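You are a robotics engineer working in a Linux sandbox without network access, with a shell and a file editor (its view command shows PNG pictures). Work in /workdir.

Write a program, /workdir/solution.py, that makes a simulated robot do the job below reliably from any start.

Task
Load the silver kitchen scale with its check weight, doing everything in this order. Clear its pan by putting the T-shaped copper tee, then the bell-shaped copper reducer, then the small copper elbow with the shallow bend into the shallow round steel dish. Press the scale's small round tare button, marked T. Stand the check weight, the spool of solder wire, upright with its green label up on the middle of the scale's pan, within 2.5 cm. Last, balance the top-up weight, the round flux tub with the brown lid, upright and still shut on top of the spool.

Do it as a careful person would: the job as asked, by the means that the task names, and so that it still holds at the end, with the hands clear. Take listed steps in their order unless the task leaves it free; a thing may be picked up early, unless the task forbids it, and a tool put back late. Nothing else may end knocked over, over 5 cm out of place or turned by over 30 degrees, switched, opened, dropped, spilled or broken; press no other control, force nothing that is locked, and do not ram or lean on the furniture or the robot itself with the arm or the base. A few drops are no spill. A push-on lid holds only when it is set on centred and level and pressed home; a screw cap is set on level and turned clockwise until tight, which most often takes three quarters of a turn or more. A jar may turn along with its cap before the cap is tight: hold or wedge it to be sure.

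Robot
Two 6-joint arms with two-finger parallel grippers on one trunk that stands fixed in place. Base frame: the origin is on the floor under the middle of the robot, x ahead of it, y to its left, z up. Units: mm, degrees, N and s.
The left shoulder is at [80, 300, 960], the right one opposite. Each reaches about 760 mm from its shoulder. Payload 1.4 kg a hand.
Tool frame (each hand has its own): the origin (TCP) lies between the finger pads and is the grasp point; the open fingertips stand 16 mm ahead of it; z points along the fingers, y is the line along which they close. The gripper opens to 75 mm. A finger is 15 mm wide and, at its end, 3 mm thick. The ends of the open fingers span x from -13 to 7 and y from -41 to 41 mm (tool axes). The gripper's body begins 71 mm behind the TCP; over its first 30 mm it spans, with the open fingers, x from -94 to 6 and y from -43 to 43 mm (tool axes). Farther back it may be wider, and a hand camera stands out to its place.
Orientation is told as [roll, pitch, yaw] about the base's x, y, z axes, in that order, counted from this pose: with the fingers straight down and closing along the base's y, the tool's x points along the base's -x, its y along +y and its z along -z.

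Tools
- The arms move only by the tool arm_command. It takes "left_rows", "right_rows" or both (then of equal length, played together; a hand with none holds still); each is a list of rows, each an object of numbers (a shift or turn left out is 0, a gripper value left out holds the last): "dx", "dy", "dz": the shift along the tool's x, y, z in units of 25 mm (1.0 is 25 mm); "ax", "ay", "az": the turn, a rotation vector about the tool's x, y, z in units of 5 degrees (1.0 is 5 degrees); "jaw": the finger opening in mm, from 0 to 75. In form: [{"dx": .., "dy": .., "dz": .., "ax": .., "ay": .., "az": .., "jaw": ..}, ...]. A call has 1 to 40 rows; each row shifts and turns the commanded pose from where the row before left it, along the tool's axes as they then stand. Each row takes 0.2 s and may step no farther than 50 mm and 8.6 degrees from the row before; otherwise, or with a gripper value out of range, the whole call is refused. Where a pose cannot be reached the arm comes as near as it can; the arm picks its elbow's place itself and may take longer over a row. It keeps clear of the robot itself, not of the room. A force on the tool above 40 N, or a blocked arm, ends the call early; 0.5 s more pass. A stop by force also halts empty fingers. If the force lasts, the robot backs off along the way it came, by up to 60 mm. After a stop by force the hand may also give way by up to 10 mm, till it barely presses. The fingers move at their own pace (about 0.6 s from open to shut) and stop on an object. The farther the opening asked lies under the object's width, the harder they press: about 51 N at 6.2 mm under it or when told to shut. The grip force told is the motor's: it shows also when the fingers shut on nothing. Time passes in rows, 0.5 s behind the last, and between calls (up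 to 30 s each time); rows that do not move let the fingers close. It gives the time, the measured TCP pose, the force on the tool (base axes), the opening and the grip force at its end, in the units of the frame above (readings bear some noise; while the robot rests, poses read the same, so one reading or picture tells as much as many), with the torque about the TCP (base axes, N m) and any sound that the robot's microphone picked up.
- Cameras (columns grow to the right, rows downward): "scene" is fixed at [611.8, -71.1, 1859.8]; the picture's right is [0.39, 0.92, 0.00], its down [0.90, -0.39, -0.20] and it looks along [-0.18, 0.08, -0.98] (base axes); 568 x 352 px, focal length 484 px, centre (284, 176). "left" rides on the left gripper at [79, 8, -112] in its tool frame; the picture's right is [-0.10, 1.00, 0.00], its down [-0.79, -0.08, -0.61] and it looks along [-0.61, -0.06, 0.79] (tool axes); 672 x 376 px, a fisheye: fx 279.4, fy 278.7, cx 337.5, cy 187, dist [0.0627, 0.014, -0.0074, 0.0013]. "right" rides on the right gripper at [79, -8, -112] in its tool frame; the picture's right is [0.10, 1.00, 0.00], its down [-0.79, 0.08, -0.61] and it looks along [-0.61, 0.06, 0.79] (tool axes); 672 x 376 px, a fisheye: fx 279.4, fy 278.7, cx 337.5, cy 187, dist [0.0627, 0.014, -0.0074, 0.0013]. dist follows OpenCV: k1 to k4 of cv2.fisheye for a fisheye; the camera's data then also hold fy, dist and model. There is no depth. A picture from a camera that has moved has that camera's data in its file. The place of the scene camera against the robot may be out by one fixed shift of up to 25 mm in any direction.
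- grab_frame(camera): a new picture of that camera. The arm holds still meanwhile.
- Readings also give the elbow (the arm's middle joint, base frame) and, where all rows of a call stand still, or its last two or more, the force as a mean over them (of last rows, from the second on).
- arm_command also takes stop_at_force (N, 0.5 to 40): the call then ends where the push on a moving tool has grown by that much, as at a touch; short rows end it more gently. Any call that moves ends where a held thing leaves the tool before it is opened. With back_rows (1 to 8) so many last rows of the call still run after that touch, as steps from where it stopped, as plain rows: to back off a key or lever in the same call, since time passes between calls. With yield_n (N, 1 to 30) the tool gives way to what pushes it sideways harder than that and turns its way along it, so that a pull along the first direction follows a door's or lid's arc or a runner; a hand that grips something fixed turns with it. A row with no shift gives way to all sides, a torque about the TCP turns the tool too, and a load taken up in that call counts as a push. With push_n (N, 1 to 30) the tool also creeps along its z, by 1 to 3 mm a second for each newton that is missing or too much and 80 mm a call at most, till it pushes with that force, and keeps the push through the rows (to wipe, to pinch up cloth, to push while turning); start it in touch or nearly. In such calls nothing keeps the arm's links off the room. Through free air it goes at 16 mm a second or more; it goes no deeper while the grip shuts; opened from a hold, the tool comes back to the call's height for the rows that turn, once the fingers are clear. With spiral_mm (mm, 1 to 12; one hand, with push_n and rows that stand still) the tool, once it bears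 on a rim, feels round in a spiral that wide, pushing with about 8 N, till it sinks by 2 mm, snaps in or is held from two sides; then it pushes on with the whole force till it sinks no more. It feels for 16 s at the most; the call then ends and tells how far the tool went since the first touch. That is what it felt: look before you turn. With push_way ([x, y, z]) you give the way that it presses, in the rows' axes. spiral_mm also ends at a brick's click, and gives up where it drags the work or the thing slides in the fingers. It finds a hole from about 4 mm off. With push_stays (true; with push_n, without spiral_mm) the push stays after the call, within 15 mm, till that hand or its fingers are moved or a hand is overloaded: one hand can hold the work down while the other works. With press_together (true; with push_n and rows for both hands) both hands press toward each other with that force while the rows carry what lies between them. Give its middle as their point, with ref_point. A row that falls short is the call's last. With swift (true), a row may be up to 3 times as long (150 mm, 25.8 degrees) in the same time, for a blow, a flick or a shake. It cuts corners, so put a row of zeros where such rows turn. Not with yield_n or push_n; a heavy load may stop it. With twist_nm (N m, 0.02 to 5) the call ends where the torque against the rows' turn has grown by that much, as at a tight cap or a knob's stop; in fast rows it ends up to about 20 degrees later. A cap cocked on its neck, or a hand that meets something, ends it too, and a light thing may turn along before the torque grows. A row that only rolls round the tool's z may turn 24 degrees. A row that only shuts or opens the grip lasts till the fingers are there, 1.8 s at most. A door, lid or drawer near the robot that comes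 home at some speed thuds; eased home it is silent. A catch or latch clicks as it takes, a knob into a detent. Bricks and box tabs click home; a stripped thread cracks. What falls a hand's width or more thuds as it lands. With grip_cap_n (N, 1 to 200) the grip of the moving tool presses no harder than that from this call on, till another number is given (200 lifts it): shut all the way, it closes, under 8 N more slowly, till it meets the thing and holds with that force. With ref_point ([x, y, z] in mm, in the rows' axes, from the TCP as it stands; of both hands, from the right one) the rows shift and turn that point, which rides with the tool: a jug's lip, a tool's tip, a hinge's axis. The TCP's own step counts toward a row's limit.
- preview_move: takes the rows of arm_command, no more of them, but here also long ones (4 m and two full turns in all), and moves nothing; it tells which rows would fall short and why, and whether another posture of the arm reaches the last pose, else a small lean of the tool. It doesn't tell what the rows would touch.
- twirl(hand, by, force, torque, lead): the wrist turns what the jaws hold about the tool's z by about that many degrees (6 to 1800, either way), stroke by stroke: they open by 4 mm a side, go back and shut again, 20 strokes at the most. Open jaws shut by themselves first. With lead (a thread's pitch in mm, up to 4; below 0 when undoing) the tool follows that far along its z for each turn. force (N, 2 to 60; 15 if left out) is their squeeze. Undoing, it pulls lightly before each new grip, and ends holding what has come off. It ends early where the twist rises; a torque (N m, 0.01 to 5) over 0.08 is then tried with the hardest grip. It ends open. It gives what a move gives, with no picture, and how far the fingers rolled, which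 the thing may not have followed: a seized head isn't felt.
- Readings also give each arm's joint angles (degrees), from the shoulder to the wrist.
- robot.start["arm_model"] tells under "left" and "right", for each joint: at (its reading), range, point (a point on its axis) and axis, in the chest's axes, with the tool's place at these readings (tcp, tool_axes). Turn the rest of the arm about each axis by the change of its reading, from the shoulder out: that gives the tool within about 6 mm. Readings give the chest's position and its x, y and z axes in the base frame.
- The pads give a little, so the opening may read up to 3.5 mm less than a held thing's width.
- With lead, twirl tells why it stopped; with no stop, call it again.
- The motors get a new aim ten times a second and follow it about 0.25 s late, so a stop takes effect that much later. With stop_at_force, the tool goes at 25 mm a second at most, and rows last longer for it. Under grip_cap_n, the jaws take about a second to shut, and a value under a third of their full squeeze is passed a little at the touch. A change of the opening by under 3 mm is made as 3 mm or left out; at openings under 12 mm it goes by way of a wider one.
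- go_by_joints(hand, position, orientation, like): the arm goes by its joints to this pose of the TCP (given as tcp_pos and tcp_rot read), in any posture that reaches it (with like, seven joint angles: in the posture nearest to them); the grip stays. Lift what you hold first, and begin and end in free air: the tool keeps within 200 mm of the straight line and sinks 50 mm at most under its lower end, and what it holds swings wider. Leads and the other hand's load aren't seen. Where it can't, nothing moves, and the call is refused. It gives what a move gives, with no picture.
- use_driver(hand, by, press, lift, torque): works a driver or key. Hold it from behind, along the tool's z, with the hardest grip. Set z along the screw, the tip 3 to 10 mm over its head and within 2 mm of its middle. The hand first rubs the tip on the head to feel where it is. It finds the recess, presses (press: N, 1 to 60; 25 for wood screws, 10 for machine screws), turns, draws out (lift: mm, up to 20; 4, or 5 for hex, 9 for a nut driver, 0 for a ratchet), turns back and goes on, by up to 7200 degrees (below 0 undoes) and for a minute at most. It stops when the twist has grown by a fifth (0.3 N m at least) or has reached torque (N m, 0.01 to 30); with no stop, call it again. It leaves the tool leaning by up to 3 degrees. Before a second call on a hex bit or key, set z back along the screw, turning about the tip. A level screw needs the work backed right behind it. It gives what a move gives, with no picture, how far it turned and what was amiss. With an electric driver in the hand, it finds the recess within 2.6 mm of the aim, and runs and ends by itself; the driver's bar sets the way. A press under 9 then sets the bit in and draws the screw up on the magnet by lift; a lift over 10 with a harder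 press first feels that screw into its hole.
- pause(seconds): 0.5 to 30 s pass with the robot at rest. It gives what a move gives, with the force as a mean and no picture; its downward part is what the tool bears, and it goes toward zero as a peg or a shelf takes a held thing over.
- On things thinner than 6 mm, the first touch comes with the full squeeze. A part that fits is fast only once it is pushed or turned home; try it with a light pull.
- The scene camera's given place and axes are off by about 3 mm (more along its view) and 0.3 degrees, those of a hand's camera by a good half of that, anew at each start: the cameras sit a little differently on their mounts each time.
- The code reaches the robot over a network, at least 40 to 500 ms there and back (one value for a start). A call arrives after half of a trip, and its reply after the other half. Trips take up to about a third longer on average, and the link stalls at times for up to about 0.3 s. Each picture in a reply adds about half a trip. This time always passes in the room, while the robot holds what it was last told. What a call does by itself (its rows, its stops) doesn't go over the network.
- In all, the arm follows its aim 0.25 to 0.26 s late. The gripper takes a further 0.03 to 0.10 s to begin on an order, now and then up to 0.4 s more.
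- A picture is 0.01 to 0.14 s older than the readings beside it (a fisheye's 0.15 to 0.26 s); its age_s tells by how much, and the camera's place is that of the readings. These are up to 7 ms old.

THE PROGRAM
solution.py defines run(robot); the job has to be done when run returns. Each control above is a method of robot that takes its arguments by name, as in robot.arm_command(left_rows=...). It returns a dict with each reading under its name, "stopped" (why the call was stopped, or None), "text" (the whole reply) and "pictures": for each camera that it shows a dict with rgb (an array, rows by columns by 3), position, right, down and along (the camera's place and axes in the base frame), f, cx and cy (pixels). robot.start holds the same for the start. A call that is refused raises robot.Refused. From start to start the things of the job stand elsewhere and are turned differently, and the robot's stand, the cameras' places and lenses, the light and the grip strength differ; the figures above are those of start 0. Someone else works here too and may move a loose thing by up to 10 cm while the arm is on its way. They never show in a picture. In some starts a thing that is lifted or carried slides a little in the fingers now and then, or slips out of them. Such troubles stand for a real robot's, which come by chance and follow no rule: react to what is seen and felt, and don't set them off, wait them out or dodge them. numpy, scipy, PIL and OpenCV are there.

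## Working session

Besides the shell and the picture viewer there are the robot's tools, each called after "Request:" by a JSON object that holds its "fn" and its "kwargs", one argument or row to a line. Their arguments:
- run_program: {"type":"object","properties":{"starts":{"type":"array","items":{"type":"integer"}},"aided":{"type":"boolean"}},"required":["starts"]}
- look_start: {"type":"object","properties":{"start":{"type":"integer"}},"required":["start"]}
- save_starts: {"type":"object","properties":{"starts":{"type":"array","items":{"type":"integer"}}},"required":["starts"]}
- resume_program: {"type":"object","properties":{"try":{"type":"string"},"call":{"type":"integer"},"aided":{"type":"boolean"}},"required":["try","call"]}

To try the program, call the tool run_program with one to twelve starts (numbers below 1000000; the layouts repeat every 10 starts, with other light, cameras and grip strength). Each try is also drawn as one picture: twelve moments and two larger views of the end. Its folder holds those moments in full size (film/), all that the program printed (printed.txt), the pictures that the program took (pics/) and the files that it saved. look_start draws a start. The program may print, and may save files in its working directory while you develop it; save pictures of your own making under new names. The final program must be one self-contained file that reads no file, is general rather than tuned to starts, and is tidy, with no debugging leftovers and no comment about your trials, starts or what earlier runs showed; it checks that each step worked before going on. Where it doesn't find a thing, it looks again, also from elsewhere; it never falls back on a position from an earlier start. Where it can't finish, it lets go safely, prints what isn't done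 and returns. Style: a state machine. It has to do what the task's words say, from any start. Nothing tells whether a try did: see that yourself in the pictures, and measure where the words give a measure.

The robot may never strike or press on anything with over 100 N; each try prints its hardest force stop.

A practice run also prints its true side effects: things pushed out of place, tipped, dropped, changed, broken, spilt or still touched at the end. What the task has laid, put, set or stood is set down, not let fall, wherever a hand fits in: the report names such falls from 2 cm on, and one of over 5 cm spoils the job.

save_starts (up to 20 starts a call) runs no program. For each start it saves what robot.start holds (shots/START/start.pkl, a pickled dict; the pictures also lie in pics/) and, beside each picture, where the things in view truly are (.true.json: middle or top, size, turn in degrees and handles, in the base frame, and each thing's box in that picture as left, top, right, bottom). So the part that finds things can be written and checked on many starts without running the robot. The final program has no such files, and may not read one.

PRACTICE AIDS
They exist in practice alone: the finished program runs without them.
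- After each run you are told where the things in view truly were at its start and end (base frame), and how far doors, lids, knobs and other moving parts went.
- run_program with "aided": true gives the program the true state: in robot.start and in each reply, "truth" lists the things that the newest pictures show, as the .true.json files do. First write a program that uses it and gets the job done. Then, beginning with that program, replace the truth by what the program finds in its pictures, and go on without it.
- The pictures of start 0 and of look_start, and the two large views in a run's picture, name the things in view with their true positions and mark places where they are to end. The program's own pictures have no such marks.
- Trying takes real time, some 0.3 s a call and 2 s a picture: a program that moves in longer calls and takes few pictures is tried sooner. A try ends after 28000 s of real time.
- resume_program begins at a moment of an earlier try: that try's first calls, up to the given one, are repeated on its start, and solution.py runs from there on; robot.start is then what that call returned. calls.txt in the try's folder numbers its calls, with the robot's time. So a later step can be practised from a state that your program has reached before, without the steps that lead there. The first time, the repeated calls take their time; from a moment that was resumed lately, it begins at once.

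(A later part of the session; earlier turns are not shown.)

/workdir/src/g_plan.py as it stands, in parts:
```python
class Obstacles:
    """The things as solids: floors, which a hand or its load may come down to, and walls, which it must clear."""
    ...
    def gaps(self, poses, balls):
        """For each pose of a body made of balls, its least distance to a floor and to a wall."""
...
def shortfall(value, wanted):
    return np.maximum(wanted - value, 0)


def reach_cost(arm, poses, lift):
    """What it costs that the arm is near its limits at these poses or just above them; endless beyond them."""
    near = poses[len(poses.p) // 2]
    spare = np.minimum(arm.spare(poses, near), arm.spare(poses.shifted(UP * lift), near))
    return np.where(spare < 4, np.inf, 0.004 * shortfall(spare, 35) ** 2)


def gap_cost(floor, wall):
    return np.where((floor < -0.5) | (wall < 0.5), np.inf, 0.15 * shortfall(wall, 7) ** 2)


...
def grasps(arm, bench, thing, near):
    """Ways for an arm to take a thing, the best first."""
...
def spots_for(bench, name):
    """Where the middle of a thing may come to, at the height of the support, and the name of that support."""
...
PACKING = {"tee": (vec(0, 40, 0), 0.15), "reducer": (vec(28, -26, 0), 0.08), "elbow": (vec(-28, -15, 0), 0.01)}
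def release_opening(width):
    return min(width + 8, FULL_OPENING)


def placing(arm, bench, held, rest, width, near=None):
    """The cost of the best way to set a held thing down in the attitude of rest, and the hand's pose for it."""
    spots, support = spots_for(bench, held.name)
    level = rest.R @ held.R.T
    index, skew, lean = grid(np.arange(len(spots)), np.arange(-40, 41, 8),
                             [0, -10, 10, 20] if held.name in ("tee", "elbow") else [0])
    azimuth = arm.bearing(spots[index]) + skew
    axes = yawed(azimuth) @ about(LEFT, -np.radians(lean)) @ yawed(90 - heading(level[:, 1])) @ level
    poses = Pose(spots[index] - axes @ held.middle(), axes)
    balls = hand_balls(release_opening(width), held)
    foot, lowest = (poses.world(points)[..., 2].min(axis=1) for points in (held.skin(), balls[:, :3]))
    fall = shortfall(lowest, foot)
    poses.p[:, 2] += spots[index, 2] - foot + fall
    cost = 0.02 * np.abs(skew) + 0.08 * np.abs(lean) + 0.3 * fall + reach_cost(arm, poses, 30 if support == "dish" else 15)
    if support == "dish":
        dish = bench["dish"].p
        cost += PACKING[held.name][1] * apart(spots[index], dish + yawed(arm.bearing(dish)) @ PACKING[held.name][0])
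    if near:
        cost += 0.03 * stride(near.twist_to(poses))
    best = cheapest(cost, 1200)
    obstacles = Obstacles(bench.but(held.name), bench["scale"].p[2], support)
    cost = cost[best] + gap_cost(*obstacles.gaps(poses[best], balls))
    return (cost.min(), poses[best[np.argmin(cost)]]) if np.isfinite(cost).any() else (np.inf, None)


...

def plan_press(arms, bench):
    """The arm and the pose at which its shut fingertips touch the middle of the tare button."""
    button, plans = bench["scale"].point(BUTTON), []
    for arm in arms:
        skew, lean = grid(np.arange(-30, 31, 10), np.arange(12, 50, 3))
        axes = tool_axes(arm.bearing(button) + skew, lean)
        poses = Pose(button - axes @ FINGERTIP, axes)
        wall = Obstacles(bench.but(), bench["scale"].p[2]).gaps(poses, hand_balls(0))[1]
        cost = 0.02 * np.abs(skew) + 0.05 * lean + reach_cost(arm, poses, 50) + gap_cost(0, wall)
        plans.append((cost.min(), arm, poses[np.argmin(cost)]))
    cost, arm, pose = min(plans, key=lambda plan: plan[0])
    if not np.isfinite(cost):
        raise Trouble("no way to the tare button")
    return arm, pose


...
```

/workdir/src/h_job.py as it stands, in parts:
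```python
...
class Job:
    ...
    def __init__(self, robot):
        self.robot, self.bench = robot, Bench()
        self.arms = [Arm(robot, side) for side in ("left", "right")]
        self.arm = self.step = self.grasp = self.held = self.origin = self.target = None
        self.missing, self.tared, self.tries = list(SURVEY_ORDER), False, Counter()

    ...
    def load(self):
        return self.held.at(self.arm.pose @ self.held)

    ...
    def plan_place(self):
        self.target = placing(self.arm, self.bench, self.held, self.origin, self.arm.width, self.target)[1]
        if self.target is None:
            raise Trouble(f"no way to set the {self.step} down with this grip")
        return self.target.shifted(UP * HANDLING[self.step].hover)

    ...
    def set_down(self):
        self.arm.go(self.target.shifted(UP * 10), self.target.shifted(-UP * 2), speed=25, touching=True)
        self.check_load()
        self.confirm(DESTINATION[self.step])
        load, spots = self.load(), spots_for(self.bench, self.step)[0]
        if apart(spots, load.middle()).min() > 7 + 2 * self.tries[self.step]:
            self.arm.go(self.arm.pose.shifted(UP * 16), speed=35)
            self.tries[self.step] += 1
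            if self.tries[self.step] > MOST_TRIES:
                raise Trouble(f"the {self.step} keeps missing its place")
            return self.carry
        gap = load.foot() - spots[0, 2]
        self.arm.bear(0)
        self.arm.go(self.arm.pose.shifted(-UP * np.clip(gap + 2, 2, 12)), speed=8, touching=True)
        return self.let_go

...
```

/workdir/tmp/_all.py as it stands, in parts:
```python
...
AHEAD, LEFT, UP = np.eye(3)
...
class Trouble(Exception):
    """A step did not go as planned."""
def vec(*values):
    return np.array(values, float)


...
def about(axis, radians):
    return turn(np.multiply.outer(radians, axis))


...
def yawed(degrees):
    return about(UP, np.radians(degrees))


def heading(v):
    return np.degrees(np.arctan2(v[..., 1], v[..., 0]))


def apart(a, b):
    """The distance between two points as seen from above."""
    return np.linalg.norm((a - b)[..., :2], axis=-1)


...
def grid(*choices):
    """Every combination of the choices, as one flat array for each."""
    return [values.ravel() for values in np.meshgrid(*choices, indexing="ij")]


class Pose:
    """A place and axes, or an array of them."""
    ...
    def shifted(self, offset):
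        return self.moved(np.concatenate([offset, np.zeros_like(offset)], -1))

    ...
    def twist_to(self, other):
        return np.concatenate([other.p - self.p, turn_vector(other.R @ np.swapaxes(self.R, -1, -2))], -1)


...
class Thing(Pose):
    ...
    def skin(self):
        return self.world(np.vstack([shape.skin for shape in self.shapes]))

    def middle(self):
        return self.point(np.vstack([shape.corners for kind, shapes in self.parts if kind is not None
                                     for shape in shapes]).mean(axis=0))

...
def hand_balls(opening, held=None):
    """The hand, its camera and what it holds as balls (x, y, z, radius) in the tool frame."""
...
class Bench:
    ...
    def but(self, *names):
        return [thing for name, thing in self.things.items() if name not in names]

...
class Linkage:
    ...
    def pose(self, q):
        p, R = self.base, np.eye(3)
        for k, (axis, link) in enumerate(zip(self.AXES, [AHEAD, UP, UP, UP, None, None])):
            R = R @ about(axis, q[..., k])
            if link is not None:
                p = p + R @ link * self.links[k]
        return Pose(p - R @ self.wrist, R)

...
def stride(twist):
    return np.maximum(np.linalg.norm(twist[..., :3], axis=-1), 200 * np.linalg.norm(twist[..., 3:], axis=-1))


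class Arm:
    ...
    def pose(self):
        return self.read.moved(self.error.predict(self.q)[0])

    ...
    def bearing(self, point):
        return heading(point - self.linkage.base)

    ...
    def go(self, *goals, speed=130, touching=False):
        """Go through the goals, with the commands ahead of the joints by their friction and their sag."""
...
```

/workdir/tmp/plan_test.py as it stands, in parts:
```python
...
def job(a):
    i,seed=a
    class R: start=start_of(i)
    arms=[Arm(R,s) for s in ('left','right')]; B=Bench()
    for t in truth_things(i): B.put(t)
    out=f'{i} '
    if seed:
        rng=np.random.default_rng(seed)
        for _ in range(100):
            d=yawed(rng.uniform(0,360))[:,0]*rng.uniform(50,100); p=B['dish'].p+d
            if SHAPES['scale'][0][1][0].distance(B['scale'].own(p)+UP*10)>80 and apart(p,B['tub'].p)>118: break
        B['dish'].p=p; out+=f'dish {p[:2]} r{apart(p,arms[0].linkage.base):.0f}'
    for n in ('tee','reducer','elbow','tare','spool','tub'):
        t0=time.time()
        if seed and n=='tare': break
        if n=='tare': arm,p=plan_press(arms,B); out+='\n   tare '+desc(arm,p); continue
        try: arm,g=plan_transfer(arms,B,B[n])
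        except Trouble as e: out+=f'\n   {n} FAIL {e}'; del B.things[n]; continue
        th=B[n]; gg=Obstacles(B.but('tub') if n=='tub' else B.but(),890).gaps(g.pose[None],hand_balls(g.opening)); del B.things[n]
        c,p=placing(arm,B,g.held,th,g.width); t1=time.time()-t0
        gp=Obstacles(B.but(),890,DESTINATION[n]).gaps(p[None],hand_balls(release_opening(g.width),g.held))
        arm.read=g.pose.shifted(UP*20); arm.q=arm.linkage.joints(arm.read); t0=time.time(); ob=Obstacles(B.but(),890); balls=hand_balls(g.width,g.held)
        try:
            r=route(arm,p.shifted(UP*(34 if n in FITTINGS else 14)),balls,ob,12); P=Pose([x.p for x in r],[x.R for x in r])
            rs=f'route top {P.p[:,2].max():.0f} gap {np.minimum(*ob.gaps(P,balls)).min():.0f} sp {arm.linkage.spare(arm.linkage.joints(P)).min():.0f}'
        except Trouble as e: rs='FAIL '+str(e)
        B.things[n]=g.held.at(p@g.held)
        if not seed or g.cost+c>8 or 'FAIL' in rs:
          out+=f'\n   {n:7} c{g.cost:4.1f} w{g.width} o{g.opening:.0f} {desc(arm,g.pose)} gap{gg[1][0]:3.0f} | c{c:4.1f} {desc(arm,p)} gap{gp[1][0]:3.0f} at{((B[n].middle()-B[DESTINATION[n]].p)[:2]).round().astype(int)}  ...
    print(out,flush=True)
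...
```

View /workdir/tmp/z.png

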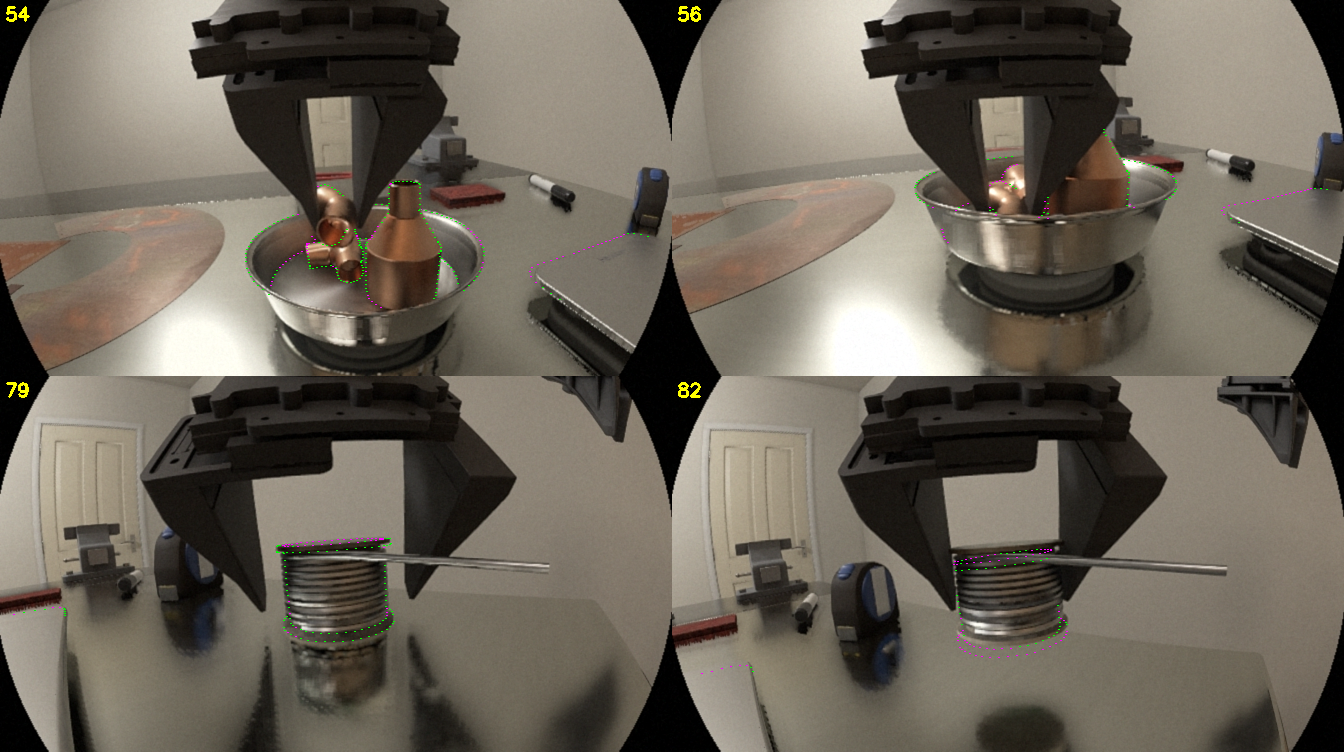

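```bash
cd /workdir/tmp; sed -i 's/(34 if n in FITTINGS else 14)/HANDLING[n].hover/; s/balls,ob,12)/balls,ob,14)/' plan_test.py; time python3 plan_test.py 0 40 2>&1 | cut -c1-170
```

```text
1 dish [584.3 322.8] r525
0 dish [706.1 290.7] r646
   reducer c 5.4 w43 o63 l az   0 ln 52 tl  0 sp 28 gap 10 | c 6.1 l az   0 ln 52 tl  0 sp 27 gap  2 at[  6 -30] route top 973 gap 14 sp 18 t4.6 0.5
3 dish [724.8 234.5] r668
   reducer FAIL no way to bring the reducer to its place
2 dish [597.1 237.7] r541
4 dish [627.2 240. ] r570
5 dish [568.8 204. ] r518
6 dish [635.  259.1] r576
7 dish [541.8 257. ] r484
8 dish [699.1 134.2] r660
   reducer c 0.6 w43 o63 l az   8 ln 43 tl  0 sp 56 gap 10 | c13.0 l az  -0 ln 43 tl  0 sp 19 gap  1 at[-36   0] route top 975 gap 13 sp 4 t1.2 0.4
   elbow FAIL no way to bring the elbow to its place
9 dish [621.1 218.5] r567
0 dish [697.8 268.2] r639
   reducer c 5.4 w43 o63 l az   0 ln 52 tl  0 sp 28 gap 10 | c 4.2 l az -16 ln 52 tl  0 sp 27 gap  4 at[  6 -30] route top 973 gap 13 sp 18 t3.3 0.4
1 dish [588.5 355.3] r531
2 dish [630.1 251.4] r572
3 dish [687.1 201.6] r635
   elbow FAIL no way to bring the elbow to its place
4 dish [532.8 260.3] r474
5 dish [568.7 190.8] r520
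6 dish [600.  145.7] r562
7 dish [518.7 219.8] r466
8 dish [570.5 227.2] r516
9 dish [549.3 306.8] r489
0 dish [596.7 239.7] r540
1 dish [549.  302.6] r489
2 dish [582.5 246.3] r525
3 dish [620.  322.5] r560
4 dish [588.6 259.4] r530
5 dish [572.4 223.3] r518
6 dish [711.9 215.7] r657
   tee     c 3.3 w38 o58 l az  18 ln 46 tl  0 sp 32 gap  9 | c 5.1 l az  16 ln 56 tl  0 sp 29 gap  7 at[ 6 18] route top 969 gap 13 sp 21 t10.3 0.4
   reducer c 0.9 w43 o63 l az  -0 ln 46 tl  0 sp 53 gap 10 | c10.0 l az   8 ln 46 tl  0 sp 30 gap  2 at[-36   0] route top 974 gap 13 sp 21 t2.3 0.4
   elbow FAIL no way to bring the elbow to its place
8 dish [726.6 204.3] r673
   reducer FAIL no way to bring the reducer to its place
7 dish [644.3  93.4] r620
9 dish [569.4 306.2] r509
0 dish [689.8 183.5] r641
   reducer c 5.4 w43 o63 l az   0 ln 52 tl  0 sp 28 gap 10 | c 4.5 l az  -8 ln 52 tl  0 sp 30 gap  3 at[  0 -30] route top 973 gap 13 sp 20 t4.2 0.3
1 dish [631.  324.4] r572
2 dish [566.5 278.4] r507
3 dish [747.6 263.4] r688
   tee     c 0.5 w38 o58 l az  26 ln 37 tl  0 sp 50 gap  9 | c 8.0 l az  -0 ln 57 tl  0 sp 29 gap  5 at[-18  12] route top 973 gap 14 sp 21 t4.8 0.6
   reducer FAIL no way to bring the reducer to its place
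4 dish [523.7 279.1] r464
5 dish [663.5 283.4] r604
6 dish [741.3 205.8] r688
   tee     c 3.1 w38 o58 l az  28 ln 49 tl -8 sp 40 gap  9 | c 7.8 l az  -2 ln 59 tl -8 sp 27 gap  5 at[-6  6] route top 973 gap 14 sp 19 t9.1 0.5
   reducer FAIL no way to bring the reducer to its place
7 dish [525.8 174.6] r483
8 dish [578.  180.2] r532
9 dish [612.5 216.1] r559
real	8m10.877s
user	15m28.156s
sys	0m31.569s
```

```bash
cd /workdir && python3 - <<'E'
def sub(p,a,b):
    s=open(p).read(); assert s.count(a)==1,(p,a,s.count(a)); open(p,'w').write(s.replace(a,b))
g='src/g_plan.py'; h='src/h_job.py'
s=open(g).read(); a=s.index('def placing('); b=s.index('def plan_press(')
s=s[:a]+'''Place = namedtuple("Place", "cost pose fall")


def placing(arm, bench, held, rest, width, near=None, limit=np.inf):
    """The best way, if one costs less than limit, to set a held thing down in about the attitude of rest.

    A fitting may be tipped a little, and is let go just above the dish's floor where the hand doesn't fit in.
    """
    spots, support = spots_for(bench, held.name)
    tips, rises = (vec(0, -10, 10, 20), [0, 12, 27]) if support == "dish" else (vec(0), [0])
    level, balls = rest.R @ held.R.T, hand_balls(release_opening(width), held)
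    tipped = about(LEFT, -np.radians(tips)) @ yawed(90 - heading(level[:, 1])) @ level
    foot, lowest = ((tipped[:, 2] @ (points - held.middle()).T).min(axis=1) for points in (held.skin(), balls[:, :3]))
    index, skew, tip, rise = grid(np.arange(len(spots)), np.arange(-40, 41, 8), np.arange(len(tips)), rises)
    axes, fall = yawed(arm.bearing(spots[index]) + skew) @ tipped[tip], shortfall(lowest, foot)[tip] + rise
    poses = Pose(spots[index] - axes @ held.middle() + np.outer(fall - foot[tip], UP), axes)
    cost = (0.02 * np.abs(skew) + (0.25 if held.name == "reducer" else 0.08) * np.abs(tips[tip]) + 0.3 * fall + 0.4 * rise
            + 0.02 * shortfall(48, np.degrees(np.arccos(-axes[:, 2, 2]))) ** 2
            + reach_cost(arm, poses, 30 if support == "dish" else 15))
    if support == "dish":
        dish = bench["dish"].p
        cost += PACKING[held.name][1] * apart(spots[index], dish + yawed(arm.bearing(dish)) @ PACKING[held.name][0])
    if near:
        cost += 0.03 * stride(near.twist_to(poses))
    obstacles, best = Obstacles(bench.but(held.name), bench["scale"].p[2], support), None
    for batch in np.array_split(np.argsort(cost), len(cost) // 200 + 1):
        if cost[batch[0]] >= limit:
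            break
        total = cost[batch] + gap_cost(*obstacles.gaps(poses[batch], balls))
        if total.min() < limit:
            limit, k = total.min(), batch[np.argmin(total)]
            best = Place(limit, poses[k], fall[k])
    return best


def plan_transfer(arms, bench, thing, near=None):
    """The arm and the grasp with which a thing is best taken and set down at its goal."""
    limit, plan = np.inf, None
    for arm in arms:
        tried = []
        for grasp in grasps(arm, bench, thing, near):
            if len(tried) == 16 or grasp.cost >= limit:
                break
            if all(stride(grasp.pose.twist_to(other)) > 19 for other in tried):
                tried.append(grasp.pose)
                place = placing(arm, bench, grasp.held, thing, grasp.width, limit=limit - grasp.cost)
                if place:
                    limit, plan = grasp.cost + place.cost - 0.3, (arm, grasp)
    if not plan:
        raise Trouble(f"no way to bring the {thing.name} to its place")
    return plan


'''+s[b:]
open(g,'w').write(s)
sub(h,'''        self.target = placing(self.arm, self.bench, self.held, self.origin, self.arm.width, self.target)[1]
        if self.target is None:
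            raise Trouble(f"no way to set the {self.step} down with this grip")
        return self.target.shifted(''','''        self.place = placing(self.arm, self.bench, self.held, self.origin, self.arm.width, self.place and self.place.pose)
        if not self.place:
            raise Trouble(f"no way to set the {self.step} down with this grip")
        return self.place.pose.shifted(''')
sub(h,'''        self.target = None
        above''','''        self.place = None
        above''')
sub(h,'self.arm.go(self.target.shifted(UP * 10), self.target.shifted(-UP * 2), speed','self.arm.go(self.place.pose.shifted(UP * 10), self.place.pose.shifted(-UP * 2), speed')
sub(h,'gap = load.foot() - spots[0, 2]\n','gap = load.foot() - spots[0, 2] - self.place.fall\n')
sub(h,'self.origin = self.target = None','self.origin = self.place = self.target = None')
t='tmp/plan_test.py'
sub(t,'c,p=placing(arm,B,g.held,th,g.width);','c,p,fall=placing(arm,B,g.held,th,g.width);')
sub(t,"| c{c:4.1f}","| f{fall:.0f} c{c:4.1f}")
sub(t,"g.cost+c>8","g.cost+c>9")
E
cd tmp; time python3 plan_test.py 0,1,3,6,7,8 | cut -c1-170;  time python3 plan_test.py 0 40 2>&1 | grep -B1 "^   " | grep -v "^--" | cut -c1-170
```

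```text
0 
   tee     c 1.4 w38 o58 l az  23 ln 46 tl  0 sp 40 gap 10 | f0 c 3.0 l az  -0 ln 46 tl  0 sp 44 gap  5 at[ 6 24] route top 968 gap 14 sp 36 t1.9 0.3
   reducer c 5.4 w43 o63 l az   0 ln 52 tl  0 sp 28 gap 10 | f0 c 2.9 l az -16 ln 52 tl  0 sp 49 gap  5 at[  6 -30] route top 973 gap 13 sp 23 t1.5 0.3
   elbow   c 0.5 w21 o41 l az  48 ln 43 tl  0 sp 42 gap  8 | f0 c 1.3 l az   0 ln 33 tl -0 sp 34 gap  6 at[-36  -6] route top 971 gap 10 sp 22 t2.9 0.2
   tare r az  -0 ln 27 tl  0 sp 42
   spool   c 0.6 w58 o75 r az  -8 ln 43 tl  0 sp 63 gap  9 | f0 c 0.4 r az   0 ln 43 tl  0 sp 29 gap 40 at[18  0] route top 953 gap 14 sp 23 t0.1 0.4
   tub     c 0.0 w74 o75 l az   0 ln 43 tl  0 sp 50 gap 40 | f0 c 0.0 l az  -0 ln 43 tl  0 sp 36 gap 40 at[0 0] route top 996 gap 14 sp 32 t0.1 0.3
1 
   tee     c 0.1 w38 o58 l az  20 ln 34 tl  0 sp 46 gap 10 | f0 c 2.4 l az  -0 ln 34 tl  0 sp 48 gap  7 at[ 0 24] route top 968 gap 16 sp 41 t2.2 0.3
   reducer c 0.2 w43 o63 l az   0 ln 37 tl  0 sp 61 gap 10 | f0 c 2.0 l az -32 ln 37 tl  0 sp 39 gap  6 at[ 12 -30] route top 975 gap 14 sp 30 t2.9 0.3
   elbow   c 0.2 w21 o41 l az  45 ln 34 tl  0 sp 42 gap  8 | f0 c 0.7 l az  16 ln 34 tl  0 sp 54 gap  6 at[-30 -12] route top 970 gap 10 sp 38 t1.3 0.2
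   tare l az   0 ln 24 tl  0 sp 41
   spool   c 0.7 w58 o75 r az -16 ln 43 tl  0 sp 72 gap  9 | f0 c 0.0 r az   0 ln 43 tl  0 sp 36 gap 40 at[18  0] route top 953 gap 13 sp 31 t0.2 0.3
   tub     c 0.0 w74 o75 l az  -0 ln 43 tl  0 sp 38 gap 40 | f0 c 0.0 l az   0 ln 43 tl  0 sp 60 gap 40 at[0 0] route top 996 gap 13 sp 41 t0.1 0.3
3 
   tee     c 0.1 w38 o58 l az  20 ln 34 tl  0 sp 47 gap 10 | f0 c 3.4 l az  -0 ln 44 tl  0 sp 37 gap  7 at[ 6 24] route top 969 gap 17 sp 29 t2.1 0.3
   reducer c 0.4 w43 o63 l az   0 ln 43 tl  0 sp 70 gap 10 | f0 c 3.3 l az  -8 ln 43 tl  0 sp 33 gap  4 at[  6 -30] route top 974 gap 15 sp 24 t2.4 0.3
   elbow   c 0.1 w21 o41 l az  45 ln 34 tl  0 sp 42 gap  8 | f0 c 0.7 l az   0 ln 34 tl  0 sp 37 gap  5 at[-36   0] route top 970 gap 14 sp 28 t1.0 0.2
   tare l az   0 ln 24 tl  0 sp 41
   spool   c 0.7 w58 o75 r az -16 ln 43 tl  0 sp 64 gap  7 | f0 c 0.0 r az   0 ln 43 tl  0 sp 36 gap 40 at[18  0] route top 953 gap 12 sp 31 t0.2 0.3
   tub     c 0.0 w74 o75 l az   0 ln 43 tl  0 sp 38 gap 40 | f0 c 0.0 l az   0 ln 43 tl  0 sp 60 gap 40 at[0 0] route top 996 gap 13 sp 41 t0.1 0.3
6 
   tee     c 2.9 w38 o58 l az  23 ln 49 tl  0 sp 36 gap 10 | f0 c 3.3 l az  24 ln 49 tl  0 sp 33 gap  6 at[ 6 24] route top 967 gap 13 sp 24 t2.7 0.3
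   reducer c 1.5 w43 o63 l az   8 ln 49 tl  0 sp 58 gap 10 | f0 c 2.7 l az  -8 ln 49 tl  0 sp 32 gap  5 at[  6 -30] route top 974 gap 14 sp 24 t2.2 0.3
   elbow   c 1.4 w21 o41 l az  53 ln 44 tl -8 sp 39 gap  9 | f0 c 0.5 l az   0 ln 44 tl -8 sp 46 gap  5 at[-36   0] route top 973 gap 13 sp 34 t2.2 0.2
   tare r az  -0 ln 27 tl  0 sp 46
   spool   c 0.4 w58 o75 r az  -0 ln 43 tl  0 sp 59 gap  8 | f0 c 0.0 r az   0 ln 43 tl  0 sp 42 gap 40 at[18  0] route top 953 gap 14 sp 38 t0.1 0.4
   tub     c 1.2 w74 o75 r az   0 ln 43 tl  0 sp 39 gap 40 | f0 c 0.0 r az  -0 ln 43 tl  0 sp 38 gap 40 at[0 0] route top 995 gap 14 sp 34 t0.2 0.3
7 
   tee     c 0.2 w38 o58 l az  33 ln 37 tl  0 sp 47 gap 10 | f0 c 2.4 l az  -0 ln 37 tl  0 sp 48 gap  6 at[ 6 24] route top 969 gap 16 sp 41 t3.2 0.3
   reducer c 0.2 w43 o63 l az   0 ln 37 tl  0 sp 56 gap 10 | f0 c 1.9 l az -24 ln 37 tl  0 sp 37 gap  6 at[  6 -30] route top 975 gap 14 sp 29 t2.7 0.3
   elbow   c 0.5 w21 o41 l az  59 ln 43 tl  0 sp 39 gap  8 | f0 c 1.0 l az   0 ln 33 tl -0 sp 52 gap  6 at[-36  -6] route top 972 gap 10 sp 34 t3.9 0.2
   tare r az  -0 ln 21 tl  0 sp 43
   spool   c 0.0 w58 o75 r az  -0 ln 31 tl  0 sp 58 gap  8 | f0 c 0.0 r az   0 ln 31 tl  0 sp 48 gap 40 at[18  0] route top 954 gap 14 sp 44 t0.1 0.4
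   tub     c 0.0 w74 o75 l az  -0 ln 43 tl  0 sp 34 gap 40 | f0 c 0.0 l az   0 ln 43 tl  0 sp 59 gap 40 at[0 0] route top 996 gap 14 sp 38 t0.1 0.3
8 
   tee     c 0.7 w38 o58 l az  30 ln 43 tl  0 sp 41 gap 10 | f0 c 3.3 l az   8 ln 43 tl  0 sp 30 gap  6 at[ 6 24] route top 968 gap 17 sp 21 t3.2 0.3
   reducer c 0.4 w43 o63 l az   0 ln 43 tl  0 sp 56 gap 10 | f0 c 3.4 l az  -0 ln 43 tl  0 sp 32 gap  5 at[ -6 -24] route top 974 gap 15 sp 23 t2.6 0.4
   elbow   c 0.7 w21 o41 l az  56 ln 43 tl  0 sp 37 gap  8 | f0 c 3.3 l az   0 ln 43 tl  0 sp 51 gap  2 at[-36   6] route top 970 gap 7 sp 33 t12.6 0.2
   tare r az   0 ln 21 tl  0 sp 40
   spool   c 0.2 w58 o75 r az  -8 ln 31 tl  0 sp 53 gap  9 | f0 c 0.0 r az  -0 ln 31 tl  0 sp 36 gap 40 at[18  0] route top 954 gap 12 sp 31 t0.1 0.3
   tub     c 0.0 w74 o75 l az   0 ln 43 tl  0 sp 43 gap 40 | f0 c 0.0 l az   0 ln 43 tl  0 sp 44 gap 40 at[0 0] route top 996 gap 14 sp 40 t0.1 0.3
0 dish [706.1 290.7] r646
   reducer c 5.4 w43 o63 l az   0 ln 52 tl  0 sp 28 gap 10 | f0 c 5.4 l az  -8 ln 52 tl  0 sp 26 gap  3 at[  6 -30] route top 973 gap 14 sp 16 t1.7 0.4
3 dish [724.8 234.5] r668
   reducer c 0.4 w43 o63 l az   0 ln 43 tl  0 sp 70 gap 10 | f0 c12.0 l az  24 ln 53 tl -0 sp 30 gap  3 at[-36 -18] route top 969 gap 12 sp 21 t4.4 0.4
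   elbow   c 0.1 w21 o41 l az  45 ln 34 tl  0 sp 42 gap  8 | f12 c13.2 l az   0 ln 54 tl  0 sp 42 gap  3 at[-30  30] route top 971 gap 13 sp 35 t10.2 0.3
8 dish [699.1 134.2] r660
   reducer c 0.4 w43 o63 l az   0 ln 43 tl  0 sp 56 gap 10 | f0 c13.3 l az  32 ln 53 tl -0 sp 24 gap  2 at[-36 -18] route top 977 gap 14 sp 11 t8.2 0.3
   elbow   c 1.2 w21 o41 l az  56 ln 32 tl -8 sp 36 gap  8 | f0 c 8.4 l az  -3 ln 52 tl -8 sp 40 gap  1 at[-24  30] route top 969 gap 12 sp 31 t12.8 0.3
0 dish [697.8 268.2] r639
   reducer c 5.4 w43 o63 l az   0 ln 52 tl  0 sp 28 gap 10 | f0 c 4.5 l az -16 ln 52 tl  0 sp 27 gap  4 at[  6 -30] route top 973 gap 13 sp 18 t1.6 0.4
6 dish [711.9 215.7] r657
   reducer c 1.5 w43 o63 l az   8 ln 49 tl  0 sp 58 gap 10 | f0 c10.5 l az  16 ln 49 tl  0 sp 34 gap  1 at[-36 -12] route top 974 gap 13 sp 23 t7.6 0.4
   elbow   c 1.8 w21 o41 l az  53 ln 40 tl-16 sp 45 gap  8 | f12 c10.8 l az  21 ln 49 tl-16 sp 32 gap  6 at[-18  36] route top 975 gap 13 sp 23 t16.7 0.3
8 dish [726.6 204.3] r673
   reducer c 0.4 w43 o63 l az   0 ln 43 tl  0 sp 56 gap 10 | f0 c13.7 l az  24 ln 53 tl -0 sp 26 gap  2 at[-36 -18] route top 970 gap 12 sp 16 t5.3 0.4
   elbow   c 1.2 w21 o41 l az  56 ln 32 tl -8 sp 36 gap  8 | f0 c 9.5 l az -11 ln 52 tl -8 sp 27 gap  1 at[-24  30] route top 969 gap 13 sp 18 t9.9 0.3
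0 dish [689.8 183.5] r641
   reducer c 5.4 w43 o63 l az   0 ln 52 tl  0 sp 28 gap 10 | f0 c 4.1 l az  -8 ln 52 tl  0 sp 26 gap  4 at[  6 -30] route top 973 gap 13 sp 16 t1.5 0.3
3 dish [747.6 263.4] r688
   tee     c 0.1 w38 o58 l az  20 ln 34 tl  0 sp 47 gap 10 | f0 c10.1 l az  -0 ln 54 tl  0 sp 20 gap  6 at[-18  12] route top 974 gap 13 sp 8 t2.3 0.3
   reducer c 0.2 w43 o63 l az   0 ln 37 tl  0 sp 59 gap 10 | f12 c22.1 l az  16 ln 57 tl  0 sp 28 gap  5 at[-36 -30] route top 977 gap 16 sp 19 t4.1 0.3
   elbow   c 0.1 w21 o41 l az  45 ln 34 tl  0 sp 42 gap  8 | f12 c14.3 l az   8 ln 54 tl  0 sp 35 gap  3 at[-42  18] route top 979 gap 11 sp 26 t6.1 0.3
6 dish [741.3 205.8] r688
   tee     c 3.3 w38 o58 l az  18 ln 46 tl  0 sp 32 gap  9 | f0 c 9.9 l az  -0 ln 56 tl  0 sp 23 gap  5 at[-12   6] route top 970 gap 18 sp 14 t3.2 0.4
   reducer c 0.9 w43 o63 l az  -0 ln 46 tl  0 sp 53 gap 10 | f12 c22.7 l az   8 ln 56 tl  0 sp 25 gap  1 at[-30 -30] route top 974 gap 15 sp 15 t9.9 0.4
   elbow   c 1.8 w21 o41 l az  53 ln 40 tl-16 sp 45 gap  8 | f0 c10.6 l az  19 ln 59 tl-15 sp 25 gap  2 at[ 6 42] route top 978 gap 15 sp 17 t9.8 0.3
real	0m38.184s
user	0m56.887s
sys	0m7.499s

real	3m28.436s
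user	5m58.914s
sys	0m49.968s
```

```bash
cd /workdir; cat build.sh; wc -l src/*.py; ls versions runs | tail -40
```

```text
#!/bin/bash
# usage: build.sh [experiment tail]  (dev build with logging)
cd /workdir; cat src/[a-z]_*.py "$@" tmp/logwrap.py > solution.py; python3 -m py_compile solution.py
  148 src/a_geom.py
  155 src/b_things.py
  120 src/c_fit.py
   70 src/d_hand.py
  192 src/e_scene.py
  249 src/f_arm.py
  216 src/g_plan.py
  346 src/h_job.py
 1496 total
010_start3
011_start0
011_start3
012_start0
012_start3
013_start0
013_start4
014_start0
014_start3
014_start4
014_start5
015_start0
015_start4
016_start0
016_start3
017_start0
017_start3
018_start0
018_start10
019_start5
020_start5
021_start5
022_start1
022_start2
022_start7
022_start9
026_start106
026_start108
026_start109
026_start140
027_start103
027_start104
027_start105
027_start108
027_start140

versions:
v014.py
v022.py
v027.py
```

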